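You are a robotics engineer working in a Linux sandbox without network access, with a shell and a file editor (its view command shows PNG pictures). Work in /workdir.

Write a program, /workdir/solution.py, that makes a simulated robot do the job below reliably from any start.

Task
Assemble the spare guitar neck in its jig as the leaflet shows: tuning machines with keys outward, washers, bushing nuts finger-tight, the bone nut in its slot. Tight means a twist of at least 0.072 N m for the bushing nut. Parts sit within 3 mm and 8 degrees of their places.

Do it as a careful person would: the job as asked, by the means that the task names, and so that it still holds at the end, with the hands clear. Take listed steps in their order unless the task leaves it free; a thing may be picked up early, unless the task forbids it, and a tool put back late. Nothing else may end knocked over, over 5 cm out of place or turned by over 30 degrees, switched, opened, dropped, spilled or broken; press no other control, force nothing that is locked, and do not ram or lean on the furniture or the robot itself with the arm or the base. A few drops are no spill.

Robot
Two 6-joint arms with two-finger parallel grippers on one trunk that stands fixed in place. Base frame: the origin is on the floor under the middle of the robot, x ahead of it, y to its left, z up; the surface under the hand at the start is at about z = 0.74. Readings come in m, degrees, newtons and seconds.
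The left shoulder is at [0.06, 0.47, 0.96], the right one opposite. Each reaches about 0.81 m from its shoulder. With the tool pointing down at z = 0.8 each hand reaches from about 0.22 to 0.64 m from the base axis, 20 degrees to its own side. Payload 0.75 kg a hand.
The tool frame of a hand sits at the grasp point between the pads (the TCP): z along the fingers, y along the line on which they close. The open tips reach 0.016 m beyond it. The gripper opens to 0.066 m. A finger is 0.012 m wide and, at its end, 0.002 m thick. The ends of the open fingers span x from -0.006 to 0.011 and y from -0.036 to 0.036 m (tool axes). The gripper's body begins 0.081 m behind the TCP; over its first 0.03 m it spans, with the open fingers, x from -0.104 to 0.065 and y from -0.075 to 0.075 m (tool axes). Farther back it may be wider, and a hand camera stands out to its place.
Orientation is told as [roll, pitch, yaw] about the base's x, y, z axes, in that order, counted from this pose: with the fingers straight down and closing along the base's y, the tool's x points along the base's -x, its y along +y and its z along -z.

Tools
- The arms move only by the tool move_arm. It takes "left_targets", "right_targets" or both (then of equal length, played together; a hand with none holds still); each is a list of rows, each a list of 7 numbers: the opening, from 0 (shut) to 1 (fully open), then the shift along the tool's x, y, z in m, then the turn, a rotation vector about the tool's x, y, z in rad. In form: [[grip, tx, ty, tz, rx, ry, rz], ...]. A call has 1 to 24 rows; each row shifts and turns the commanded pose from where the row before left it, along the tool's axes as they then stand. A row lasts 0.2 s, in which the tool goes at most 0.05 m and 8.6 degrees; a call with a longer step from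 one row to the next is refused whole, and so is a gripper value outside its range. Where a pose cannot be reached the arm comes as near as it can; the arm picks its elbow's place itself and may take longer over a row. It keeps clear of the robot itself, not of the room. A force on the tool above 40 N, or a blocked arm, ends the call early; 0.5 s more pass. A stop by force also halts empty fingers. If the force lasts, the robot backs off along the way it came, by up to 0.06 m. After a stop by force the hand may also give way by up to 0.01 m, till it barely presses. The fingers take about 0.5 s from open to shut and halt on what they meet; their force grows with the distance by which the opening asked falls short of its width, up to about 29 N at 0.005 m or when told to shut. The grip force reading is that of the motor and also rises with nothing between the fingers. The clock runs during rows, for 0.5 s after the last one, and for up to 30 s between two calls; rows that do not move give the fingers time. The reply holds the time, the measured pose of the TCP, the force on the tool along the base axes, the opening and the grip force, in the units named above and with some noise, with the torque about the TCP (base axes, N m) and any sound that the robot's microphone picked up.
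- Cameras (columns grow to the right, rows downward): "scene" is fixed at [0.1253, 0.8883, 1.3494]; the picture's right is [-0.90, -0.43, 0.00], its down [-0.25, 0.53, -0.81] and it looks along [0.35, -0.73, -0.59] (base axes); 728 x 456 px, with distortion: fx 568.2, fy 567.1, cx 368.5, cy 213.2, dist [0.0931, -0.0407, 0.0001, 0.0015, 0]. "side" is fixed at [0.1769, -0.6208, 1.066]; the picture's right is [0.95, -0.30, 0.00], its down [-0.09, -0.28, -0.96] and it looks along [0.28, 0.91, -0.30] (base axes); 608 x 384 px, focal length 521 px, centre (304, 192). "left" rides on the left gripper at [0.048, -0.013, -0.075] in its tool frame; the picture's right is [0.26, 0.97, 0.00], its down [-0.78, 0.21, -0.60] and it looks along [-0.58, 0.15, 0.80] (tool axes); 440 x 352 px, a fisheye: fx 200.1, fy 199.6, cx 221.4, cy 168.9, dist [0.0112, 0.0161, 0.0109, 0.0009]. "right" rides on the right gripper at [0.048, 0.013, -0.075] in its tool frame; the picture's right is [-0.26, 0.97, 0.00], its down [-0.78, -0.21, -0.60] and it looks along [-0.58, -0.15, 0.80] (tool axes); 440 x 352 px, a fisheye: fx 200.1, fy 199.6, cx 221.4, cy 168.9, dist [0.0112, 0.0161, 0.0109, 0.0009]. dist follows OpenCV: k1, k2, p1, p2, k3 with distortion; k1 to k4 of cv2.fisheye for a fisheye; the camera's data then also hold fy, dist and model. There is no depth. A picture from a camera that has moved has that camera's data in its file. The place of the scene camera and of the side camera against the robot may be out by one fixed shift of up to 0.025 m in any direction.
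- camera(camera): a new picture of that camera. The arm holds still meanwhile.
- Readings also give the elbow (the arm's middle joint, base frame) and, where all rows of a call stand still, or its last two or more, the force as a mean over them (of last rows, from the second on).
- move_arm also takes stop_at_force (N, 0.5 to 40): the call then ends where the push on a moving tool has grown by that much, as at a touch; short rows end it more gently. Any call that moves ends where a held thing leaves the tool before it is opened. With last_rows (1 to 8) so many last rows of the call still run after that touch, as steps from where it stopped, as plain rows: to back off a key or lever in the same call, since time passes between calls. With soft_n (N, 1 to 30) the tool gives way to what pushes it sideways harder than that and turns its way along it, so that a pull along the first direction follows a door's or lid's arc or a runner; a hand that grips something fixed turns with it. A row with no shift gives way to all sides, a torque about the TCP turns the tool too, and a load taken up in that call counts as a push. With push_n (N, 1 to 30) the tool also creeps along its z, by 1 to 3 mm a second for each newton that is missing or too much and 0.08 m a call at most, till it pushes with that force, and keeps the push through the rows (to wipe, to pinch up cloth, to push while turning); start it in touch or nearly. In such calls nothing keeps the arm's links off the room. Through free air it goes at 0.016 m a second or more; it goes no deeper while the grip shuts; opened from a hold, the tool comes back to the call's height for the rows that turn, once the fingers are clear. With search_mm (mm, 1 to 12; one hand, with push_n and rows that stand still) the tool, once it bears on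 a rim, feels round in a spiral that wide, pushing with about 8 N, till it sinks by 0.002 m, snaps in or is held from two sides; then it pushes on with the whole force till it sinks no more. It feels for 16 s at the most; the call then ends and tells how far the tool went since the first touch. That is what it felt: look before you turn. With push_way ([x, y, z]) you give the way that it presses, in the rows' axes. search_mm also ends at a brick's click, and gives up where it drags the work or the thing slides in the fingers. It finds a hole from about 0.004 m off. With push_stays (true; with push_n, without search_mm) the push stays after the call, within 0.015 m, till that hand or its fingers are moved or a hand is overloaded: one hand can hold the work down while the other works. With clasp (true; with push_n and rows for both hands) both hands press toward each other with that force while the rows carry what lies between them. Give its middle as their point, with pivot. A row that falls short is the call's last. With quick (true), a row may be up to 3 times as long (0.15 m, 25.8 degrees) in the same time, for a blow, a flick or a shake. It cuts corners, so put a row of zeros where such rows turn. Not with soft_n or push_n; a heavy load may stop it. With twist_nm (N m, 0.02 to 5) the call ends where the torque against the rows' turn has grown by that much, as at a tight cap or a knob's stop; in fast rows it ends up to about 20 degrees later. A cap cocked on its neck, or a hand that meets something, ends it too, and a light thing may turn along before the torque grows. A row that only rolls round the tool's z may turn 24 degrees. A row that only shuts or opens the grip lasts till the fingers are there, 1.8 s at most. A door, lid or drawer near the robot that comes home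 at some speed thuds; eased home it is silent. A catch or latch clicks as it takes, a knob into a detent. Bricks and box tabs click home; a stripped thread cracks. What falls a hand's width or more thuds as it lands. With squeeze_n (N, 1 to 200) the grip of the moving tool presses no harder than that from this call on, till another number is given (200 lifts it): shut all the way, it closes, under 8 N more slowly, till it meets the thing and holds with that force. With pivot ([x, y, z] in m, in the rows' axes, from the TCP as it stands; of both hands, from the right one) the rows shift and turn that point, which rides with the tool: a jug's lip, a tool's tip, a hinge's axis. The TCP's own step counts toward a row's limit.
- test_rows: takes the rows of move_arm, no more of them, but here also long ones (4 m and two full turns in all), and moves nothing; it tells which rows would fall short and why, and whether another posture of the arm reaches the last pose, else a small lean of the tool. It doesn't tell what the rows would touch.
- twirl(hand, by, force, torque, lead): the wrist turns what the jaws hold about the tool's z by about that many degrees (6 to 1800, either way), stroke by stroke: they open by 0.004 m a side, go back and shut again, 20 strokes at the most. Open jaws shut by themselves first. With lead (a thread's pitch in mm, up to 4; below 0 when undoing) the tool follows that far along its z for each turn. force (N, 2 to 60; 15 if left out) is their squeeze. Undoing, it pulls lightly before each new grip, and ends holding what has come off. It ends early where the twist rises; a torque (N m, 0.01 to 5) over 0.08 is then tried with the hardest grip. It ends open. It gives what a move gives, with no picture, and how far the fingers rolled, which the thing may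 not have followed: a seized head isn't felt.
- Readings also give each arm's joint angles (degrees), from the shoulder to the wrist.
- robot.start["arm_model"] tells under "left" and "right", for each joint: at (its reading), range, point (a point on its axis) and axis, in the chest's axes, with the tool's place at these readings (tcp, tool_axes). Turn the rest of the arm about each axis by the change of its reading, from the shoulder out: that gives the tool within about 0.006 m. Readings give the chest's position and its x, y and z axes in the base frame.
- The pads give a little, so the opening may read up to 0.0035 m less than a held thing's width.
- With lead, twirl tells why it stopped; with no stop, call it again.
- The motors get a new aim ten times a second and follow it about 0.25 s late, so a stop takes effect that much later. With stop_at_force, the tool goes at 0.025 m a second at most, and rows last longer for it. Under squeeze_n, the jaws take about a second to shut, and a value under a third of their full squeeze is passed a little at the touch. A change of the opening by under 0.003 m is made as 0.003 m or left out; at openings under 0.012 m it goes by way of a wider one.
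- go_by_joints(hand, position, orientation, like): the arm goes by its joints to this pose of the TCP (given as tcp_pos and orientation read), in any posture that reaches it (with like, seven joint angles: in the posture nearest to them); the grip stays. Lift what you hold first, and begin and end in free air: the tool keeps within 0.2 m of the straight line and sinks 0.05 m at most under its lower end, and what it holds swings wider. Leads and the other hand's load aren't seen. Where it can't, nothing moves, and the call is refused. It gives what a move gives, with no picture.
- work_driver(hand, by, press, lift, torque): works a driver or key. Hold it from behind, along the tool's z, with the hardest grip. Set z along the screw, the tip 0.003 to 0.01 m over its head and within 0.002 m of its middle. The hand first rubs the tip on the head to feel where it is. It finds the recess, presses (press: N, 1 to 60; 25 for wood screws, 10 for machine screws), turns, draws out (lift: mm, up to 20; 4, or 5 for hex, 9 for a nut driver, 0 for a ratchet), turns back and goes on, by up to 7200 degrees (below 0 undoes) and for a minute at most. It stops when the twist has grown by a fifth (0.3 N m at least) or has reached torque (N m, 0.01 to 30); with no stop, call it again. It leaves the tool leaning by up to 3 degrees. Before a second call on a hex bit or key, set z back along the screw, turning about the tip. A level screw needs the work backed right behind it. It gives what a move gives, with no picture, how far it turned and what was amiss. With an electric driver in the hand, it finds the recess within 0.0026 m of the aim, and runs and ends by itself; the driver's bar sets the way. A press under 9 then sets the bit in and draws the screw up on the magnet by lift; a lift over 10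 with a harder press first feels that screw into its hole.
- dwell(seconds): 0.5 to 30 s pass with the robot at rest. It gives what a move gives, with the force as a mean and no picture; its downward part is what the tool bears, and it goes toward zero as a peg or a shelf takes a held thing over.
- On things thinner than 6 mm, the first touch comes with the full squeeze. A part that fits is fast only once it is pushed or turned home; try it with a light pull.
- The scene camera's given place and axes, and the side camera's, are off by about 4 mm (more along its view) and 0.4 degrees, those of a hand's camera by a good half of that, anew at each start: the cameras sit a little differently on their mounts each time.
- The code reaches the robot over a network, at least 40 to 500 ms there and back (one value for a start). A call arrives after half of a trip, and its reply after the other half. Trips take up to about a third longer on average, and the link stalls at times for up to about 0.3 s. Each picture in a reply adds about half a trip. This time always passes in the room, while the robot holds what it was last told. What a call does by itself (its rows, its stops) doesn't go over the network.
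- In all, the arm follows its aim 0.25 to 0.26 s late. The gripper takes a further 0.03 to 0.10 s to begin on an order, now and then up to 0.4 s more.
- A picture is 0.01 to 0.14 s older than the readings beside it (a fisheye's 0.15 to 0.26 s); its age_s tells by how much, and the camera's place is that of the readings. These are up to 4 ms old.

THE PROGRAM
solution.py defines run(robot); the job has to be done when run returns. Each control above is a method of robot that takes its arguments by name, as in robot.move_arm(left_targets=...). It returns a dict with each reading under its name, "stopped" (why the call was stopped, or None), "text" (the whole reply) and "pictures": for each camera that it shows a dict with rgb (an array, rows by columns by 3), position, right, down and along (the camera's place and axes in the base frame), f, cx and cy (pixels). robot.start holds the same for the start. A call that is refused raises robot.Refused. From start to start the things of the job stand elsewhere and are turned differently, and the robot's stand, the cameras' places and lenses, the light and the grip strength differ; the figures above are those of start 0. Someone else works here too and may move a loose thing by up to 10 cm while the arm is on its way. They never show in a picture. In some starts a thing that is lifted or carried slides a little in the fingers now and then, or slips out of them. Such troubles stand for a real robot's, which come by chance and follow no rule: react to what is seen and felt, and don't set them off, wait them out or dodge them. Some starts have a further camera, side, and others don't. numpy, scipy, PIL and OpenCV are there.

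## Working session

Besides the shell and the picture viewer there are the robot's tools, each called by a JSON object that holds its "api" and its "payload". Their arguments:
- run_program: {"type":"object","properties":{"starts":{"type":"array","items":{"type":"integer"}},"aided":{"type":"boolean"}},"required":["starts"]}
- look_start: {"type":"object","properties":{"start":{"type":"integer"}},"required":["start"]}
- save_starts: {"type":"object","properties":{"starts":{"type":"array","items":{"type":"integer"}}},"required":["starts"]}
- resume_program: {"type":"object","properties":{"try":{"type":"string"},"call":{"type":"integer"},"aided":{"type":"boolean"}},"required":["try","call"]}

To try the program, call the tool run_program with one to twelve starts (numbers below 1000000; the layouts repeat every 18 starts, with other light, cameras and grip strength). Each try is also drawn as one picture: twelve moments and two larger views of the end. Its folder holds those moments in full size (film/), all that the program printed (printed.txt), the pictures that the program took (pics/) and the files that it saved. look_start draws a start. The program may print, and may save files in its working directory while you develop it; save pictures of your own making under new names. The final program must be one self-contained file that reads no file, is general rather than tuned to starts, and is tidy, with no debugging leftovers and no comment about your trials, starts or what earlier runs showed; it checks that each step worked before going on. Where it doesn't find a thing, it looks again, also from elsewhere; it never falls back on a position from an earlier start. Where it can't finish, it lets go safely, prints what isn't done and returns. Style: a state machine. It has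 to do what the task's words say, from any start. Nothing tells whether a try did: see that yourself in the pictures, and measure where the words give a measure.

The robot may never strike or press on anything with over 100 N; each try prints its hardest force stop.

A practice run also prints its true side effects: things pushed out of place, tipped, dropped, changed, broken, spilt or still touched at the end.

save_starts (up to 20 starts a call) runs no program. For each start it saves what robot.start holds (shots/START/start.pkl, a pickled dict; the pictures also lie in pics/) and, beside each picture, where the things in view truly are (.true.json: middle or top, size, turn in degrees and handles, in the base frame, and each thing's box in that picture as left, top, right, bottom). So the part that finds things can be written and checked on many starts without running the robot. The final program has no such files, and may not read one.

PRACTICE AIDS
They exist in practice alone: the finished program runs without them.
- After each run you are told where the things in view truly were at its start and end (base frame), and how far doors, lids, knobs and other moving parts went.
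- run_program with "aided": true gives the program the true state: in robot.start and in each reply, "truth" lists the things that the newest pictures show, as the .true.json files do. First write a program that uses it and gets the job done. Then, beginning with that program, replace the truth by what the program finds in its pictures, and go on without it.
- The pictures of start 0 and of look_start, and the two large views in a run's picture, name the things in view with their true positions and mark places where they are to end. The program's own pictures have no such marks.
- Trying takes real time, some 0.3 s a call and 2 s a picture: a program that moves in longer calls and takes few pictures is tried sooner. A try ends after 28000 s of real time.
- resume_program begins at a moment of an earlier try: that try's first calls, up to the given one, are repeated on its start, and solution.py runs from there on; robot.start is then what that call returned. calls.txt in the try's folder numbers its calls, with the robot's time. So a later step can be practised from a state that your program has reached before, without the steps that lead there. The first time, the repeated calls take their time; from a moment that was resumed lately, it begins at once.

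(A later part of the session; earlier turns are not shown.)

{"api": "run_program", "payload": {"starts": [38,39,46,51,52,53,109,43,45,49,59,50], "aided": true}}

```text
start 38: the program ran to its end; ended at 1877 s after 1134 calls; force stops 0; side effects: none; picture: runs/059_start38/film.png
truly, at the start (base frame, m): guitar neck middle [0.633, 0.215, 0.775], turned -90.0 degrees; tuning machine middle [0.459, 0.32, 0.76], turned 166.0 degrees; washer middle [0.371, 0.088, 0.749], turned -89.0 degrees; tuning machine middle [0.376, 0.385, 0.76], turned -135.0 degrees; washer middle [0.391, 0.125, 0.749], turned -81.0 degrees; tuning machine middle [0.354, 0.177, 0.76], turned 60.0 degrees; washer middle [0.376, 0.043, 0.749], turned -78.0 degrees; tuning machine middle [0.37, 0.453, 0.76], turned -117.0 degrees; washer middle [0.416, 0.065, 0.749], turned -91.0 degrees; tuning machine middle [0.422, 0.254, 0.76], turned -86.0 degrees; washer middle [0.378, 0.008, 0.749], turned -98.0 degrees; tuning machine middle [0.453, 0.123, 0.76], turned 140.0 degrees; washer middle [0.38, -0.042, 0.749], turned -77.0 degrees; bone nut middle [0.383, -0.103, 0.76], turned -90.0 degrees; bushing nut middle [0.58, 0.347, 0.746], turned 11.0 degrees; bushing nut middle [0.46, -0.03, 0.746], turned -96.0 degrees
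truly, at the end (base frame, m): guitar neck middle [0.518, 0.215, 0.783], turned -90.0 degrees; tuning machine middle [0.554, -0.025, 0.78], turned -90.0 degrees; washer middle [0.494, -0.025, 0.786], turned -19.0 degrees; tuning machine middle [0.48, 0.015, 0.78], turned 90.0 degrees; washer middle [0.54, 0.015, 0.786], turned -135.0 degrees; tuning machine middle [0.48, -0.025, 0.78], turned 90.0 degrees; washer middle [0.54, -0.025, 0.786], turned 135.0 degrees; tuning machine middle [0.554, -0.065, 0.78], turned -90.0 degrees; washer middle [0.494, 0.015, 0.786], turned -112.0 degrees; tuning machine middle [0.554, 0.015, 0.781], turned -91.0 degrees; washer middle [0.494, -0.065, 0.786], turned -83.0 degrees; tuning machine middle [0.48, -0.065, 0.78], turned 90.0 degrees; washer middle [0.54, -0.065, 0.786], turned -41.0 degrees; bone nut middle [0.518, 0.073, 0.795], turned -90.0 degrees; bushing nut middle [0.54, 0.015, 0.786], turned -172.0 degrees; bushing nut middle [0.54, -0.065, 0.79], turned -131.0 degrees
machines: a tuning machine is not where it was
machines: a tuning machine does not go into its pocket
washers: the fingers have missed a washer

start 39: the program ran to its end; ended at 1853 s after 1175 calls; force stops 0; side effects: none; picture: runs/059_start39/film.png
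truly, at the start (base frame, m): guitar neck middle [0.633, 0.215, 0.775], turned -90.0 degrees; tuning machine middle [0.361, 0.183, 0.76], turned -16.0 degrees; washer middle [0.375, 0.114, 0.749], turned -88.0 degrees; tuning machine middle [0.363, 0.528, 0.76], turned 124.0 degrees; washer middle [0.403, 0.079, 0.757], turned -90.0 degrees; tuning machine middle [0.426, 0.384, 0.76], turned 155.0 degrees; washer middle [0.389, 0.042, 0.749], turned -95.0 degrees; tuning machine middle [0.421, 0.225, 0.76], turned -149.0 degrees; washer middle [0.403, 0.007, 0.757], turned -90.0 degrees; tuning machine middle [0.443, 0.023, 0.76], turned -178.0 degrees; washer middle [0.403, -0.029, 0.757], turned -90.0 degrees; tuning machine middle [0.423, 0.321, 0.76], turned -118.0 degrees; washer middle [0.392, -0.063, 0.753], turned -95.0 degrees; bone nut middle [0.383, -0.103, 0.76], turned -90.0 degrees; bushing nut middle [0.403, -0.168, 0.746], turned 104.0 degrees; bushing nut middle [0.429, 0.281, 0.746], turned 23.0 degrees
truly, at the end (base frame, m): guitar neck middle [0.517, 0.214, 0.783], turned -90.0 degrees; tuning machine middle [0.554, -0.025, 0.78], turned -90.0 degrees; washer middle [0.54, 0.015, 0.786], turned -86.0 degrees; tuning machine middle [0.554, 0.014, 0.781], turned -91.0 degrees; washer middle [0.54, -0.025, 0.786], turned -95.0 degrees; tuning machine middle [0.554, -0.065, 0.78], turned -90.0 degrees; washer middle [0.494, 0.015, 0.786], turned 22.0 degrees; tuning machine middle [0.48, -0.025, 0.78], turned 90.0 degrees; washer middle [0.494, -0.025, 0.786], turned -168.0 degrees; tuning machine middle [0.48, -0.065, 0.78], turned 90.0 degrees; washer middle [0.494, -0.065, 0.786], turned -94.0 degrees; tuning machine middle [0.48, 0.015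, 0.78], turned 90.0 degrees; washer middle [0.54, -0.065, 0.786], turned 133.0 degrees; bone nut middle [0.516, 0.072, 0.795], turned -90.0 degrees; bushing nut middle [0.54, -0.065, 0.79], turned 48.0 degrees; bushing nut middle [0.494, 0.015, 0.79], turned -42.0 degrees
machines: a tuning machine does not go into its pocket
machines: a tuning machine does not go into its pocket
washers: practice drop
washers: the fingers have missed a washer

start 46: the program ran to its end; ended at 2679 s after 1561 calls; force stops 0; side effects: none; picture: runs/059_start46/film.png
truly, at the start (base frame, m): guitar neck middle [0.633, 0.215, 0.775], turned -90.0 degrees; tuning machine middle [0.456, 0.459, 0.76], turned -153.0 degrees; washer middle [0.416, 0.125, 0.749], turned -92.0 degrees; tuning machine middle [0.358, 0.525, 0.76], turned 109.0 degrees; washer middle [0.388, 0.092, 0.749], turned -82.0 degrees; tuning machine middle [0.39, 0.467, 0.76], turned 117.0 degrees; washer middle [0.377, 0.054, 0.749], turned -85.0 degrees; tuning machine middle [0.424, 0.36, 0.76], turned -66.0 degrees; washer middle [0.389, 0.009, 0.749], turned -87.0 degrees; tuning machine middle [0.44, 0.295, 0.76], turned -1.0 degrees; washer middle [0.389, -0.028, 0.749], turned -82.0 degrees; tuning machine middle [0.449, 0.211, 0.76], turned 108.0 degrees; washer middle [0.38, -0.063, 0.749], turned -77.0 degrees; bone nut middle [0.384, -0.103, 0.76], turned -90.0 degrees; bushing nut middle [0.391, 0.283, 0.746], turned -50.0 degrees; bushing nut middle [0.579, 0.302, 0.746], turned -30.0 degrees
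truly, at the end (base frame, m): guitar neck middle [0.517, 0.214, 0.783], turned -90.0 degrees; tuning machine middle [0.554, -0.025, 0.78], turned -90.0 degrees; washer middle [0.54, -0.025, 0.786], turned -178.0 degrees; tuning machine middle [0.554, -0.065, 0.78], turned -90.0 degrees; washer middle [0.494, 0.015, 0.786], turned -97.0 degrees; tuning machine middle [0.48, -0.065, 0.78], turned 90.0 degrees; washer middle [0.54, 0.015, 0.786], turned -98.0 degrees; tuning machine middle [0.554, 0.015, 0.781], turned -91.0 degrees; washer middle [0.494, -0.025, 0.786], turned -35.0 degrees; tuning machine middle [0.48, 0.015, 0.78], turned 89.0 degrees; washer middle [0.54, -0.065, 0.786], turned -37.0 degrees; tuning machine middle [0.48, -0.025, 0.78], turned 89.0 degrees; washer middle [0.494, -0.065, 0.786], turned -109.0 degrees; bone nut middle [0.518, 0.058, 0.787], turned -162.0 degrees; bushing nut middle [0.54, 0.015, 0.785], turned -155.0 degrees; bushing nut middle [0.494, 0.015, 0.79], turned 22.0 degrees
washers: stopped in row 19 (left hand): the held thing left the tool; the commanded pose is now the measured one
washers: practice drop
washers: a washer is not where it was
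washers: stopped in row 8 (left hand): the held thing left the tool; the commanded pose is now the measured one
washers: stopped in row 5 (right hand): the held thing left the tool; the commanded pose is now the measured one
nuts: the fingers have missed a bushing nut
bone: the bone nut is not down in its slot
bone: the bone nut is not down in its slot

start 51: the program ran to its end; ended at 2011 s after 1261 calls; force stops 0; side effects: none; picture: runs/059_start51/film.png
truly, at the start (base frame, m): guitar neck middle [0.633, 0.215, 0.775], turned -90.0 degrees; tuning machine middle [0.386, 0.544, 0.76], turned 133.0 degrees; washer middle [0.38, 0.121, 0.749], turned -104.0 degrees; tuning machine middle [0.415, 0.351, 0.76], turned -79.0 degrees; washer middle [0.403, 0.079, 0.757], turned -90.0 degrees; tuning machine middle [0.341, 0.303, 0.76], turned 73.0 degrees; washer middle [0.367, 0.056, 0.749], turned -87.0 degrees; tuning machine middle [0.346, 0.43, 0.76], turned 123.0 degrees; washer middle [0.378, 0.016, 0.749], turned -80.0 degrees; tuning machine middle [0.42, 0.276, 0.76], turned -156.0 degrees; washer middle [0.413, -0.024, 0.753], turned -82.0 degrees; tuning machine middle [0.416, 0.204, 0.76], turned 38.0 degrees; washer middle [0.415, -0.057, 0.749], turned -90.0 degrees; bone nut middle [0.383, -0.103, 0.76], turned -90.0 degrees; bushing nut middle [0.569, 0.315, 0.746], turned -49.0 degrees; bushing nut middle [0.569, 0.271, 0.746], turned 178.0 degrees
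truly, at the end (base frame, m): guitar neck middle [0.518, 0.215, 0.783], turned -90.0 degrees; tuning machine middle [0.554, -0.025, 0.78], turned -90.0 degrees; washer middle [0.494, 0.015, 0.786], turned -149.0 degrees; tuning machine middle [0.48, 0.015, 0.78], turned 90.0 degrees; washer middle [0.54, -0.025, 0.786], turned -94.0 degrees; tuning machine middle [0.48, -0.065, 0.78], turned 89.0 degrees; washer middle [0.494, -0.025, 0.786], turned 13.0 degrees; tuning machine middle [0.554, -0.065, 0.78], turned -91.0 degrees; washer middle [0.54, -0.065, 0.786], turned -111.0 degrees; tuning machine middle [0.48, -0.025, 0.78], turned 89.0 degrees; washer middle [0.54, 0.015, 0.786], turned -75.0 degrees; tuning machine middle [0.554, 0.014, 0.781], turned -91.0 degrees; washer middle [0.494, -0.065, 0.786], turned -94.0 degrees; bone nut middle [0.516, 0.072, 0.795], turned -90.0 degrees; bushing nut middle [0.494, 0.015, 0.79], turned 28.0 degrees; bushing nut middle [0.54, -0.025, 0.79], turned -10.0 degrees
machines: a bushing nut is not where it was
washers: practice drop
washers: no washer can be brought to its place

start 52: the program ran to its end; ended at 1481 s after 804 calls; force stops 0; side effects: nk tuner2 on the floor; picture: runs/059_start52/film.png
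truly, at the start (base frame, m): guitar neck middle [0.583, 0.115, 0.775], turned -90.0 degrees; tuning machine middle [0.326, 0.403, 0.76], turned -12.0 degrees; washer middle [0.335, 0.013, 0.749], turned -100.0 degrees; tuning machine middle [0.337, 0.337, 0.76], turned -141.0 degrees; washer middle [0.333, -0.022, 0.749], turned -91.0 degrees; tuning machine middle [0.341, 0.28, 0.76], turned -81.0 degrees; washer middle [0.321, -0.079, 0.749], turned -101.0 degrees; tuning machine middle [0.321, 0.218, 0.76], turned -111.0 degrees; washer middle [0.353, -0.093, 0.757], turned -90.0 degrees; tuning machine middle [0.4, 0.366, 0.76], turned 122.0 degrees; washer middle [0.364, -0.13, 0.753], turned -96.0 degrees; tuning machine middle [0.372, 0.14, 0.76], turned -118.0 degrees; washer middle [0.323, -0.169, 0.749], turned -96.0 degrees; bone nut middle [0.333, -0.203, 0.76], turned -90.0 degrees; bushing nut middle [0.347, 0.048, 0.754], turned -90.0 degrees; bushing nut middle [0.412, -0.075, 0.746], turned -26.0 degrees
truly, at the end (base frame, m): guitar neck middle [0.583, 0.115, 0.775], turned -90.0 degrees; tuning machine middle [0.504, -0.085, 0.78], turned -90.0 degrees; washer middle [0.335, 0.013, 0.749], turned -100.0 degrees; tuning machine middle [0.504, -0.165, 0.78], turned -90.0 degrees; washer middle [0.333, -0.022, 0.749], turned -91.0 degrees; tuning machine middle [0.438, 0.035, 0.011], turned 21.0 degrees; washer middle [0.321, -0.079, 0.749], turned -101.0 degrees; tuning machine middle [0.43, -0.085, 0.78], turned 89.0 degrees; washer middle [0.353, -0.093, 0.757], turned -90.0 degrees; tuning machine middle [0.504, -0.125, 0.781], turned -90.0 degrees; washer middle [0.364, -0.13, 0.753], turned -96.0 degrees; tuning machine middle [0.43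, -0.125, 0.78], turned 90.0 degrees; washer middle [0.323, -0.169, 0.749], turned -96.0 degrees; bone nut middle [0.333, -0.203, 0.76], turned -90.0 degrees; bushing nut middle [0.347, 0.048, 0.754], turned -90.0 degrees; bushing nut middle [0.4, -0.202, 0.746], turned 159.0 degrees
machines: the fingers have missed a bushing nut
machines: stopped in row 9 (right hand): the held thing left the tool; the commanded pose is now the measured one
machines: the fingers have lost a tuning machine
machines: stopped in row 5 (left hand): the held thing left the tool; the commanded pose is now the measured one
machines: a tuning machine is not where it was
machines: stopped in row 18 (left hand): the held thing left the tool; the commanded pose is now the measured one
machines: a tuning machine is not in sight
machines: a tuning machine is not in sight
machines: a tuning machine is not in sight
machines: a tuning machine is not in sight
machines: no tuning machine can be brought to its place
machines: no tuning machine can be brought to its place
Not done: a tuning machine is not in its pocket
Not done: the neck is not in the jig
Not done: a washer is not on its post
Not done: a washer is not on its post
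Not done: a washer is not on its post
Not done: a washer is not on its post
Not done: a washer is not on its post
Not done: a washer is not on its post
Not done: a bushing nut is not tight
Not done: a bushing nut is not tight
Not done: a bushing nut is not tight
Not done: a bushing nut is not tight
Not done: a bushing nut is not tight
Not done: a bushing nut is not tight
Not done: a bone nut is not in its slot

start 53: the program ran to its end; ended at 1102 s after 575 calls; force stops 0; side effects: none; picture: runs/059_start53/film.png
truly, at the start (base frame, m): guitar neck middle [0.633, 0.215, 0.775], turned -90.0 degrees; tuning machine middle [0.354, 0.45, 0.76], turned -47.0 degrees; washer middle [0.403, 0.115, 0.757], turned -90.0 degrees; tuning machine middle [0.449, 0.155, 0.76], turned -39.0 degrees; washer middle [0.403, 0.079, 0.757], turned -90.0 degrees; tuning machine middle [0.344, 0.541, 0.76], turned 23.0 degrees; washer middle [0.403, 0.043, 0.757], turned -90.0 degrees; tuning machine middle [0.41, 0.257, 0.76], turned 107.0 degrees; washer middle [0.414, 0.008, 0.753], turned -87.0 degrees; tuning machine middle [0.395, 0.354, 0.76], turned -49.0 degrees; washer middle [0.367, -0.031, 0.754], turned -95.0 degrees; tuning machine middle [0.45, 0.41, 0.76], turned 7.0 degrees; washer middle [0.403, -0.065, 0.757], turned -90.0 degrees; bone nut middle [0.383, -0.103, 0.76], turned -90.0 degrees; bushing nut middle [0.451, 0.058, 0.746], turned 52.0 degrees; bushing nut middle [0.59, 0.139, 0.746], turned -137.0 degrees
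truly, at the end (base frame, m): guitar neck middle [0.633, 0.215, 0.775], turned -90.0 degrees; tuning machine middle [0.573, -0.024, 0.778], turned -91.0 degrees; washer middle [0.403, 0.115, 0.757], turned -90.0 degrees; tuning machine middle [0.605, -0.025, 0.76], turned -85.0 degrees; washer middle [0.403, 0.079, 0.757], turned -90.0 degrees; tuning machine middle [0.554, 0.015, 0.78], turned -90.0 degrees; washer middle [0.403, 0.043, 0.757], turned -90.0 degrees; tuning machine middle [0.41, 0.257, 0.76], turned 107.0 degrees; washer middle [0.414, 0.008, 0.753], turned -87.0 degrees; tuning machine middle [0.402, 0.453, 0.76], turned -35.0 degrees; washer middle [0.367, -0.031, 0.754], turned -95.0 degrees; tuning machine middle [0.475, -0.189, 0.76], turned -56.0 degrees; washer middle [0.403, -0.065, 0.757], turned -90.0 degrees; bone nut middle [0.383, -0.103, 0.76], turned -90.0 degrees; bushing nut middle [0.451, 0.058, 0.746], turned 52.0 degrees; bushing nut middle [0.452, 0.089, 0.746], turned -179.0 degrees
machines: a tuning machine does not stand flat in its pocket
machines: a tuning machine is not in sight
machines: a tuning machine does not stand flat in its pocket
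machines: a tuning machine is not in sight
machines: a tuning machine is not in sight
machines: a tuning machine is not in sight
machines: the right arm does not reach that far
Not done: a tuning machine is not in its pocket
Not done: a tuning machine is not in its pocket
Not done: a tuning machine is not in its pocket
Not done: a tuning machine is not in its pocket
Not done: a tuning machine is not in its pocket
Not done: the neck is not in the jig
Not done: a washer is not on its post
Not done: a washer is not on its post
Not done: a washer is not on its post
Not done: a washer is not on its post
Not done: a washer is not on its post
Not done: a washer is not on its post
Not done: a bushing nut is not tight
Not done: a bushing nut is not tight
Not done: a bushing nut is not tight
Not done: a bushing nut is not tight
Not done: a bushing nut is not tight
Not done: a bushing nut is not tight
Not done: a bone nut is not in its slot

start 109: the program ran to its end; ended at 2471 s after 1531 calls; force stops 0; side effects: none; picture: runs/059_start109/film.png
truly, at the start (base frame, m): guitar neck middle [0.633, 0.215, 0.775], turned -90.0 degrees; tuning machine middle [0.374, 0.491, 0.76], turned -99.0 degrees; washer middle [0.407, 0.128, 0.749], turned -88.0 degrees; tuning machine middle [0.338, 0.353, 0.76], turned 160.0 degrees; washer middle [0.382, 0.087, 0.749], turned -95.0 degrees; tuning machine middle [0.407, 0.416, 0.76], turned 86.0 degrees; washer middle [0.376, 0.044, 0.749], turned -96.0 degrees; tuning machine middle [0.398, 0.328, 0.76], turned -163.0 degrees; washer middle [0.372, -0.011, 0.749], turned -92.0 degrees; tuning machine middle [0.366, 0.255, 0.76], turned -134.0 degrees; washer middle [0.417, -0.026, 0.749], turned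 -90.0 degrees; tuning machine middle [0.461, 0.479, 0.76], turned -169.0 degrees; washer middle [0.377, -0.071, 0.749], turned -81.0 degrees; bone nut middle [0.383, -0.103, 0.76], turned -90.0 degrees; bushing nut middle [0.458, 0.282, 0.746], turned 149.0 degrees; bushing nut middle [0.58, 0.096, 0.746], turned -104.0 degrees
truly, at the end (base frame, m): guitar neck middle [0.517, 0.214, 0.783], turned -90.0 degrees; tuning machine middle [0.554, -0.025, 0.78], turned -90.0 degrees; washer middle [0.494, -0.025, 0.786], turned -42.0 degrees; tuning machine middle [0.554, -0.065, 0.78], turned -90.0 degrees; washer middle [0.54, 0.015, 0.786], turned -148.0 degrees; tuning machine middle [0.554, 0.014, 0.781], turned -91.0 degrees; washer middle [0.494, 0.015, 0.786], turned -119.0 degrees; tuning machine middle [0.48, 0.015, 0.78], turned 90.0 degrees; washer middle [0.54, -0.066, 0.786], turned -128.0 degrees; tuning machine middle [0.48, -0.065, 0.78], turned 90.0 degrees; washer middle [0.494, -0.065, 0.786], turned 29.0 degrees; tuning machine middle [0.48, -0.025, 0.78], turned 90.0 degrees; washer middle [0.54, -0.025, 0.786], turned -38.0 degrees; bone nut middle [0.516, 0.072, 0.795], turned -90.0 degrees; bushing nut middle [0.494, -0.065, 0.79], turned 21.0 degrees; bushing nut middle [0.54, 0.015, 0.785], turned -169.0 degrees
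machines: the fingers have missed a bushing nut
machines: the left arm does not reach that far
neck: the neck is not down in the jig
washers: the fingers have missed a washer
washers: practice drop
washers: stopped in row 2 (right hand): the held thing left the tool; the commanded pose is now the measured one
nuts: no bushing nut can be brought to its place
nuts: no bushing nut can be brought to its place
nuts: no loose bushing nut is in sight
nuts: no loose bushing nut is in sight
nuts: no bushing nut can be brought to its place
nuts: no loose bushing nut is in sight
nuts: no loose bushing nut is in sight
FORGED bushing nut (23.0, -40.0)

start 43: the program ran to its end; ended at 2136 s after 1305 calls; force stops 0; side effects: none; picture: runs/059_start43/film.png
truly, at the start (base frame, m): guitar neck middle [0.633, 0.215, 0.775], turned -90.0 degrees; tuning machine middle [0.422, 0.442, 0.76], turned 97.0 degrees; washer middle [0.378, 0.119, 0.749], turned -95.0 degrees; tuning machine middle [0.416, 0.359, 0.76], turned -131.0 degrees; washer middle [0.415, 0.077, 0.753], turned -92.0 degrees; tuning machine middle [0.391, 0.517, 0.76], turned 130.0 degrees; washer middle [0.375, 0.086, 0.749], turned -77.0 degrees; tuning machine middle [0.446, 0.537, 0.76], turned -2.0 degrees; washer middle [0.375, 0.004, 0.749], turned -103.0 degrees; tuning machine middle [0.4, 0.263, 0.76], turned 43.0 degrees; washer middle [0.403, -0.029, 0.757], turned -90.0 degrees; tuning machine middle [0.45, 0.026, 0.76], turned 73.0 degrees; washer middle [0.416, -0.061, 0.749], turned -91.0 degrees; bone nut middle [0.383, -0.103, 0.76], turned -90.0 degrees; bushing nut middle [0.374, -0.055, 0.754], turned 89.0 degrees; bushing nut middle [0.348, 0.348, 0.746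], turned 157.0 degrees
truly, at the end (base frame, m): guitar neck middle [0.517, 0.215, 0.783], turned -90.0 degrees; tuning machine middle [0.48, -0.065, 0.78], turned 89.0 degrees; washer middle [0.494, 0.015, 0.786], turned -140.0 degrees; tuning machine middle [0.48, -0.025, 0.78], turned 90.0 degrees; washer middle [0.54, 0.015, 0.786], turned -143.0 degrees; tuning machine middle [0.554, -0.025, 0.78], turned -90.0 degrees; washer middle [0.494, -0.025, 0.786], turned -127.0 degrees; tuning machine middle [0.554, -0.065, 0.78], turned -90.0 degrees; washer middle [0.54, -0.065, 0.786], turned -49.0 degrees; tuning machine middle [0.554, 0.015, 0.781], turned -91.0 degrees; washer middle [0.54, -0.025, 0.786], turned -106.0 degrees; tuning machine middle [0.48, 0.015, 0.78], turned 90.0 degrees; washer middle [0.494, -0.065, 0.786], turned -71.0 degrees; bone nut middle [0.516, 0.072, 0.795], turned -90.0 degrees; bushing nut middle [0.494, -0.065, 0.79], turned 70.0 degrees; bushing nut middle [0.54, 0.015, 0.786], turned -163.0 degrees
washers: the fingers have missed a washer
washers: stopped in row 3 (right hand): the held thing left the tool; the commanded pose is now the measured one
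nuts: no loose bushing nut is in sight
nuts: no loose bushing nut is in sight
nuts: no loose bushing nut is in sight

start 45: the program ran to its end; ended at 2404 s after 1173 calls; force stops 0; side effects: none; picture: runs/059_start45/film.png
truly, at the start (base frame, m): guitar neck middle [0.633, 0.215, 0.775], turned -90.0 degrees; tuning machine middle [0.406, 0.526, 0.76], turned 86.0 degrees; washer middle [0.413, 0.128, 0.749], turned -89.0 degrees; tuning machine middle [0.364, 0.388, 0.76], turned -116.0 degrees; washer middle [0.383, 0.093, 0.749], turned -89.0 degrees; tuning machine middle [0.436, 0.369, 0.76], turned -20.0 degrees; washer middle [0.403, 0.043, 0.757], turned -90.0 degrees; tuning machine middle [0.369, 0.269, 0.76], turned -69.0 degrees; washer middle [0.389, 0.005, 0.749], turned -76.0 degrees; tuning machine middle [0.388, 0.448, 0.76], turned -59.0 degrees; washer middle [0.403, -0.029, 0.757], turned -90.0 degrees; tuning machine middle [0.441, 0.19, 0.76], turned -167.0 degrees; washer middle [0.403, -0.065, 0.757], turned -90.0 degrees; bone nut middle [0.383, -0.103, 0.76], turned -90.0 degrees; bushing nut middle [0.423, 0.258, 0.746], turned -6.0 degrees; bushing nut middle [0.569, 0.131, 0.746], turned 50.0 degrees
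truly, at the end (base frame, m): guitar neck middle [0.517, 0.214, 0.783], turned -90.0 degrees; tuning machine middle [0.554, -0.065, 0.78], turned -90.0 degrees; washer middle [0.494, 0.015, 0.786], turned -16.0 degrees; tuning machine middle [0.48, -0.065, 0.78], turned 89.0 degrees; washer middle [0.494, -0.025, 0.786], turned -70.0 degrees; tuning machine middle [0.554, -0.025, 0.78], turned -90.0 degrees; washer middle [0.54, -0.025, 0.786], turned -100.0 degrees; tuning machine middle [0.48, -0.025, 0.78], turned 89.0 degrees; washer middle [0.494, -0.065, 0.786], turned -33.0 degrees; tuning machine middle [0.48, 0.015, 0.78], turned 90.0 degrees; washer middle [0.54, 0.014, 0.786], turned -99.0 degrees; tuning machine middle [0.554, 0.015, 0.781], turned -91.0 degrees; washer middle [0.54, -0.065, 0.786], turned -97.0 degrees; bone nut middle [0.516, 0.072, 0.795], turned -90.0 degrees; bushing nut middle [0.54, 0.015, 0.785], turned -47.0 degrees; bushing nut middle [0.494, -0.065, 0.79], turned -103.0 degrees
machines: stopped in row 14 (right hand): the held thing left the tool; the commanded pose is now the measured one
machines: a tuning machine does not stand flat in its pocket
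machines: a tuning machine does not go into its pocket
washers: stopped in row 5 (left hand): the held thing left the tool; the commanded pose is now the measured one

start 49: the program ran to its end; ended at 2714 s after 1561 calls; force stops 0; side effects: none; picture: runs/059_start49/film.png
truly, at the start (base frame, m): guitar neck middle [0.583, 0.115, 0.775], turned -90.0 degrees; tuning machine middle [0.34, 0.323, 0.76], turned 84.0 degrees; washer middle [0.364, 0.018, 0.753], turned -84.0 degrees; tuning machine middle [0.319, 0.394, 0.76], turned -53.0 degrees; washer middle [0.353, -0.021, 0.757], turned -90.0 degrees; tuning machine middle [0.293, 0.243, 0.76], turned -87.0 degrees; washer middle [0.326, -0.056, 0.749], turned -107.0 degrees; tuning machine middle [0.406, 0.277, 0.76], turned 163.0 degrees; washer middle [0.353, -0.093, 0.757], turned -90.0 degrees; tuning machine middle [0.314, 0.139, 0.76], turned 100.0 degrees; washer middle [0.353, -0.129, 0.757], turned -90.0 degrees; tuning machine middle [0.401, -0.141, 0.76], turned 131.0 degrees; washer middle [0.327, -0.167, 0.749], turned -91.0 degrees; bone nut middle [0.333, -0.203, 0.76], turned -90.0 degrees; bushing nut middle [0.535, 0.158, 0.746], turned 179.0 degrees; bushing nut middle [0.395, 0.044, 0.746], turned -138.0 degrees
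truly, at the end (base frame, m): guitar neck middle [0.467, 0.114, 0.783], turned -90.0 degrees; tuning machine middle [0.504, -0.125, 0.78], turned -90.0 degrees; washer middle [0.429, -0.084, 0.786], turned -157.0 degrees; tuning machine middle [0.504, -0.085, 0.781], turned -91.0 degrees; washer middle [0.444, -0.125, 0.786], turned -97.0 degrees; tuning machine middle [0.43, -0.085, 0.78], turned 90.0 degrees; washer middle [0.49, -0.085, 0.786], turned -93.0 degrees; tuning machine middle [0.504, -0.165, 0.78], turned -90.0 degrees; washer middle [0.49, -0.125, 0.786], turned -98.0 degrees; tuning machine middle [0.43, -0.165, 0.78], turned 89.0 degrees; washer middle [0.49, -0.165, 0.786], turned -103.0 degrees; tuning machine middle [0.43, -0.125, 0.78], turned 90.0 degrees; washer middle [0.444, -0.085, 0.787], turned -37.0 degrees; bone nut middle [0.467, -0.028, 0.795], turned -90.0 degrees; bushing nut middle [0.444, -0.125, 0.79], turned -73.0 degrees; bushing nut middle [0.444, -0.165, 0.79], turned -71.0 degrees
washers: practice drop
washers: no loose washer is in sight
washers: no loose washer is in sight
washers: no loose washer is in sight
washers: no loose washer is in sight
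washers: no loose washer is in sight
washers: no loose washer is in sight
washers: no loose washer is in sight
FORGED washer (-23.0, -40.0)
bone: the bone nut does not go into its slot

start 59: the program ran to its end; ended at 2043 s after 1238 calls; force stops 0; side effects: none; picture: runs/059_start59/film.png
truly, at the start (base frame, m): guitar neck middle [0.533, 0.115, 0.775], turned -90.0 degrees; tuning machine middle [0.33, 0.478, 0.76], turned -96.0 degrees; washer middle [0.284, 0.026, 0.749], turned -83.0 degrees; tuning machine middle [0.256, 0.248, 0.76], turned 80.0 degrees; washer middle [0.279, -0.012, 0.749], turned -98.0 degrees; tuning machine middle [0.352, 0.238, 0.76], turned 43.0 degrees; washer middle [0.316, -0.043, 0.749], turned -92.0 degrees; tuning machine middle [0.244, 0.38, 0.76], turned 63.0 degrees; washer middle [0.282, -0.087, 0.749], turned -103.0 degrees; tuning machine middle [0.239, 0.116, 0.76], turned -135.0 degrees; washer middle [0.286, -0.124, 0.749], turned -84.0 degrees; tuning machine middle [0.323, 0.099, 0.76], turned -112.0 degrees; washer middle [0.273, -0.162, 0.749], turned -88.0 degrees; bone nut middle [0.283, -0.203, 0.76], turned -90.0 degrees; bushing nut middle [0.469, 0.01, 0.746], turned 115.0 degrees; bushing nut middle [0.269, -0.229, 0.754], turned -174.0 degrees
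truly, at the end (base frame, m): guitar neck middle [0.418, 0.114, 0.783], turned -90.0 degrees; tuning machine middle [0.454, -0.125, 0.78], turned -90.0 degrees; washer middle [0.44, -0.125, 0.786], turned -162.0 degrees; tuning machine middle [0.38, -0.085, 0.78], turned 90.0 degrees; washer middle [0.44, -0.085, 0.786], turned -111.0 degrees; tuning machine middle [0.38, -0.125, 0.78], turned 90.0 degrees; washer middle [0.394, -0.085, 0.786], turned -66.0 degrees; tuning machine middle [0.454, -0.165, 0.78], turned -90.0 degrees; washer middle [0.44, -0.165, 0.786], turned -66.0 degrees; tuning machine middle [0.454, -0.085, 0.781], turned -91.0 degrees; washer middle [0.394, -0.165, 0.786], turned -42.0 degrees; tuning machine middle [0.38, -0.165, 0.78], turned 90.0 degrees; washer middle [0.394, -0.125, 0.786], turned -90.0 degrees; bone nut middle [0.417, -0.028, 0.795], turned -90.0 degrees; bushing nut middle [0.44, -0.085, 0.785], turned -11.0 degrees; bushing nut middle [0.44, -0.125, 0.79], turned 108.0 degrees
machines: a bushing nut is not where it was
nuts: no loose bushing nut is in sight
nuts: the fingers do not get down round a bushing nut

start 50: the program ran to its end; ended at 2104 s after 1330 calls; force stops 0; side effects: none; picture: runs/059_start50/film.png
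truly, at the start (base frame, m): guitar neck middle [0.633, 0.215, 0.775], turned -90.0 degrees; tuning machine middle [0.433, 0.46, 0.76], turned 154.0 degrees; washer middle [0.391, 0.126, 0.749], turned -86.0 degrees; tuning machine middle [0.361, 0.498, 0.76], turned 17.0 degrees; washer middle [0.378, 0.09, 0.749], turned -105.0 degrees; tuning machine middle [0.352, 0.355, 0.76], turned -81.0 degrees; washer middle [0.389, 0.047, 0.749], turned -93.0 degrees; tuning machine middle [0.427, 0.321, 0.76], turned 121.0 degrees; washer middle [0.414, 0.006, 0.753], turned -88.0 degrees; tuning machine middle [0.391, 0.257, 0.76], turned -97.0 degrees; washer middle [0.38, -0.026, 0.749], turned -100.0 degrees; tuning machine middle [0.434, 0.168, 0.76], turned 97.0 degrees; washer middle [0.38, -0.065, 0.749], turned -87.0 degrees; bone nut middle [0.383, -0.103, 0.76], turned -90.0 degrees; bushing nut middle [0.587, 0.323, 0.746], turned -137.0 degrees; bushing nut middle [0.404, 0.219, 0.746], turned -59.0 degrees
truly, at the end (base frame, m): guitar neck middle [0.517, 0.214, 0.783], turned -90.0 degrees; tuning machine middle [0.554, -0.065, 0.78], turned -90.0 degrees; washer middle [0.494, 0.015, 0.786], turned -88.0 degrees; tuning machine middle [0.554, -0.025, 0.78], turned -90.0 degrees; washer middle [0.494, -0.025, 0.786], turned -153.0 degrees; tuning machine middle [0.48, -0.065, 0.78], turned 90.0 degrees; washer middle [0.54, -0.025, 0.786], turned 143.0 degrees; tuning machine middle [0.554, 0.015, 0.781], turned -91.0 degrees; washer middle [0.54, 0.015, 0.786], turned 171.0 degrees; tuning machine middle [0.48, -0.025, 0.78], turned 90.0 degrees; washer middle [0.54, -0.065, 0.786], turned -85.0 degrees; tuning machine middle [0.48, 0.015, 0.78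], turned 90.0 degrees; washer middle [0.494, -0.065, 0.786], turned -70.0 degrees; bone nut middle [0.516, 0.072, 0.795], turned -90.0 degrees; bushing nut middle [0.54, -0.065, 0.79], turned -13.0 degrees; bushing nut middle [0.494, 0.015, 0.79], turned -99.0 degrees
washers: the fingers have missed a washer
washers: no loose washer is in sight
```

```bash
cd /workdir; ls runs | tail -15; wc -l src/*.py; cat runs/059_start46/printed.txt | tail -30; grep -n -i "bone" runs/059_start46/debug.txt | tail -40
```

```text
058_start55
058_start73
058_start91
059_start109
059_start38
059_start39
059_start43
059_start45
059_start46
059_start49
059_start50
059_start51
059_start52
059_start53
059_start59
   224 src/a_geometry.py
   292 src/b_kit.py
   292 src/c_hand.py
   321 src/d_arm.py
   324 src/e_parts.py
   349 src/f_shop.py
   304 src/g_skills.py
   151 src/h_neck.py
   173 src/i_fasten.py
    65 src/j_bone.py
   136 src/k_survey.py
    90 src/l_finder.py
   129 src/m_job.py
  2850 total
washers: stopped in row 19 (left hand): the held thing left the tool; the commanded pose is now the measured one
washers: practice drop
washers: a washer is not where it was
washers: stopped in row 8 (left hand): the held thing left the tool; the commanded pose is now the measured one
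washers: stopped in row 5 (right hand): the held thing left the tool; the commanded pose is now the measured one
nuts: the fingers have missed a bushing nut
bone: the bone nut is not down in its slot
bone: the bone nut is not down in its slot
29:64 found bone nut [-133.5  -78.    15.3] 0 109
501:1466 fetch bone nut [-133.5  -78.    15.3] 0 None left 28 None
502:1468 sight bone nut [ 0.3  0.1 -0.2  0.   0.  -1.1] 1.34
503:1470 sight bone nut [ 0.2 -0.   0.1 -0.   0.  -0.2] 1.18
508:1483 bone landed [ 0.1 -4.2  3. ]
509:1484 bone pushed [-3.  -0.2  1.4]
510:1485 bone down [ 0.1 -0.6 -0.8]
511:1491 sight bone nut [-2.7 -0.1 -0.2 -0.4  0.7 -0.6] 1.31
512:1491 bone [-2.7 -0.1 -0.2] 0.8 -0.6
513:1491 TROUBLE bone Trouble('the bone nut is not down in its slot')
516:1493 fetch bone nut [-2.8 97.5 49.3] 1 None left 16 None
517:1495 sight bone nut [ 2.8  0.9 -0.2  0.   0.  -1.2] 1.15
518:1497 sight bone nut [ 0.1 -1.1  0.  -0.   0.   0.3] 0.7
523:1518 bone landed [ 0.5 -3.8  2.6]
524:1519 bone pushed [0.1 3.2 1.3]
525:1520 bone down [ 0.5  3.1 -0.6]
526:1526 sight bone nut [-2.   0.3  0.8 -2.5 -1.1  0.1] 1.35
527:1526 bone [-2.1  0.3  0.8] 2.7 0.1
528:1526 TROUBLE bone Trouble('the bone nut is not down in its slot')
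531:1528 fetch bone nut [-2.1 97.8 50.3] 3 None left 15 None
532:1530 sight bone nut [ 5.3  0.2  0.4  0.  -0.   0.9] 1.3
533:1530 fetch bone nut [ 3.2 98.  50.7] 3 None left 19 None
534:1532 sight bone nut [0.3 0.7 1.1 0.  0.  0.2] 1.23
535:1534 sight bone nut [-0.2 -0.2  0.3  0.   0.  -0.6] 0.79
540:1547 bone landed [-0.5 -3.1  1.3]
541:1548 bone pushed [0.1 3.6 0.8]
542:1549 bone down [1.2 0.8 0.5]
543:1550 bone centred [-1.5  1.2  0.7]
544:1551 bone centred [-1.2  0.8  0.8]
545:1552 bone centred [-0.4  0.2  0.7]
546:1558 sight bone nut [-0.7 -0.2 -0.3  1.9 -0.5 -0.4] 0.87
547:1558 bone [-1.4 -0.2 -0.3] 1.9 -0.4
```

```bash
cd /workdir; cat src/j_bone.py; cat src/m_job.py
```

```text
# ---------------------------------------------------------------- the bone nut

LIP = LIP_TOP - SLOT_FLOOR


def slot_pose(bench):
    return bench.neck.pose @ shift(0, np.mean(SLOT), SLOT_FLOOR)


def seat_bone(bench, arm):
    """Set the bone nut on the slot's lip, slide it against the fretboard's end and work it down there."""
    def tool(x, y, z, yaw=0.0):
        return slot_pose(bench) @ upright(x, y, z, yaw) @ inverse(arm.held)

    def offset():
        return (inverse(slot_pose(bench)) @ arm.load_pose)[:3, 3]

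    back = -3.5
    convey(bench, arm, arm.standoff(tool(0, back, LIP)))
    for attempt in range(5):
        check_hand(bench, arm)
        arm.land(tool(0, back, LIP), 1.0, press=1.5)
        debug('bone landed', offset())
        if offset()[2] > LIP + 1.4:
            back -= 1.2
        else:
            arm.work([tool(0, 4 + attempt, LIP - 2)], pace=1.5)
            debug('bone pushed', offset())
            wiggle = [tool(-1.5, 3, -3, yaw * (1 + attempt / 2)) for yaw in (0, 1.2, -1.2, 0.8, -0.8, 0)]
            arm.work(wiggle + [tool(-1.5, 0, -5)], pace=3)
            debug('bone down', offset())
            if offset()[2] < LIP - 1.5 and abs(offset()[1]) < 3.2:
                break
        arm.slide(arm.standoff(tool(0, back, LIP)))
    else:
        raise Trouble('the bone nut does not go into its slot')
    aim = np.array([-1.5, offset()[1], -1.0])
    for _ in range(8):
        if abs(offset()[0]) < 0.8:
            break
        aim[0] -= 0.7 * np.clip(offset()[0], -1.5, 1.5)
        arm.work([tool(*aim)], pace=1.0)
        debug('bone centred', offset())
    arm.stay()
    arm.load.pose = slot_pose(bench) @ shift(offset()[0])
    release(bench, arm)


def fit_bone(bench):
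    model = Bone(np.eye(4))
    arm, _ = fetch(bench, Bone, [None], lambda _, arm, grasp: bench.merit(
        arm, model, grasp, [slot_pose(bench) @ shift(0, y, z) for y, z in ((-5, LIP), (5, 0))]))
    bone = arm.load
    seat_bone(bench, arm)
    pictures = [bench.look(arm)] + look_over(bench, [slot_pose(bench)[:3, 3]], 50, 130)
    if not sight(pictures, bone, (1, 1, 1, 3, 1, 1)):
        bench.lose(bone)
        raise Trouble('the bone nut has missed its slot')
    off = inverse(slot_pose(bench)) @ bone.pose
    debug('bone', off[:3, 3], tilt_of(off), heading(off))
    if norm(off[:3, 3]) > 2.2 or tilt_of(off) > 7:
        raise Trouble('the bone nut is not down in its slot')
    bone.done = True


# ---------------------------------------------------------------- the state machine

class Job:
    """The leaflet's steps as states. Each does one piece of work, checks it and returns the state that follows.

    A trouble leads through recover and search back to the first state; the states whose work stands pass on at once.
    """

    PATIENCE = 10

    def __init__(self, robot):
        self.bench, self.state = Bench(robot), self.orient
        self.surveys, self.troubles, self.fewest_left = 0, 0, np.inf

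    def run(self):
        while self.state is not None:
            try:
                self.state = self.state()
            except (Trouble, self.bench.robot.Refused) as trouble:
                self.state = self.react(trouble)
            if len(self.left_to_do()) < self.fewest_left:
                self.troubles, self.fewest_left = 0, len(self.left_to_do())
            self.bench.whim = min(self.troubles, 4) / 10
            milestone(self)
        for item in self.left_to_do():
            print('Not done:', item)

    def react(self, trouble):
        print(f'{self.state.__name__}: {trouble}')
        debug('TROUBLE', self.state.__name__, repr(trouble))
        self.troubles += 1
        if self.troubles > self.PATIENCE:
            return self.finish if self.troubles < self.PATIENCE + 4 else None
        return self.survey if isinstance(trouble, Missing) else self.recover

    def left_to_do(self):
        bench = self.bench

        def each(kind, words):
            return [f'a {kind.NAME} {words}'] * (kind.COUNT - sum(part.done for part in bench.known(kind)))

        return (each(Machine, 'is not in its pocket') + ['the neck is not in the jig'] * (not bench.neck_seated)
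                + each(Washer, 'is not on its post') + each(Nut, 'is not tight') + each(Bone, 'is not in its slot'))

    def orient(self):
        bench = self.bench
        if not bench.oriented:
            locate_jig(bench, self.troubles)
        for arm in bench.arms[::-1]:
            if arm not in bench.oriented:
                orient(bench, arm)
        return self.machines if len(bench.located) == len(bench.bodies) else self.survey

    def survey(self):
        self.surveys += 1
        survey(self.bench, self.surveys - 1)
        return self.machines

    def machines(self):
        bench = self.bench
        if bench.missing(Machine):
            raise Missing('a tuning machine is not in sight')
        if not bench.neck_seated and rearrange(bench, bench.in_the_way()):
            return self.machines
        if not bench.open_posts(Machine):
            return self.neck
        fit_machine(bench, bench.open_posts(Machine)[0])
        return self.machines

    def neck(self):
        if not self.bench.neck_seated:
            fit_neck(self.bench)
        return self.washers

    def washers(self):
        posts = self.bench.open_posts(Washer)
        if not posts:
            return self.nuts
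        fit_washer(self.bench, posts)
        return self.washers

    def nuts(self):
        started = [nut for nut in self.bench.known(Nut) if nut.post is not None and not nut.done]
        if started:
            tighten_nut(self.bench, started[0])
        elif self.bench.open_posts(Nut):
            start_nut(self.bench, self.bench.open_posts(Nut))
        else:
            return self.bone
        return self.nuts

    def bone(self):
        if self.left_to_do():
            fit_bone(self.bench)
        return self.finish

    def recover(self):
        free_hands(self.bench)
        return self.search

    def search(self):
        while self.bench.lost:
            search_near(self.bench, self.bench.lost.pop())
        return self.orient

    def finish(self):
        free_hands(self.bench)
        self.bench.take(None)
        return None


def free_hands(bench):
    """Let go of whatever the hands hold, without dropping it, and draw them up."""
    for arm in bench.arms:
        arm.send(arm.still(2))
        if arm.load is bench.neck:
            lay_neck(bench)
        elif arm.load is not None:
            set_aside(bench, arm)
        elif arm.aloft(arm.pose)[2, 3] > arm.pose[2, 3] + 1:
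            arm.stay()
            arm.set_opening(max(arm.grip * FULL_OPENING, min(arm.opening + 10, FULL_OPENING) * (arm.grip == 0)))
            arm.slide(arm.aloft(arm.pose))


def run(robot):
    Job(robot).run()
```

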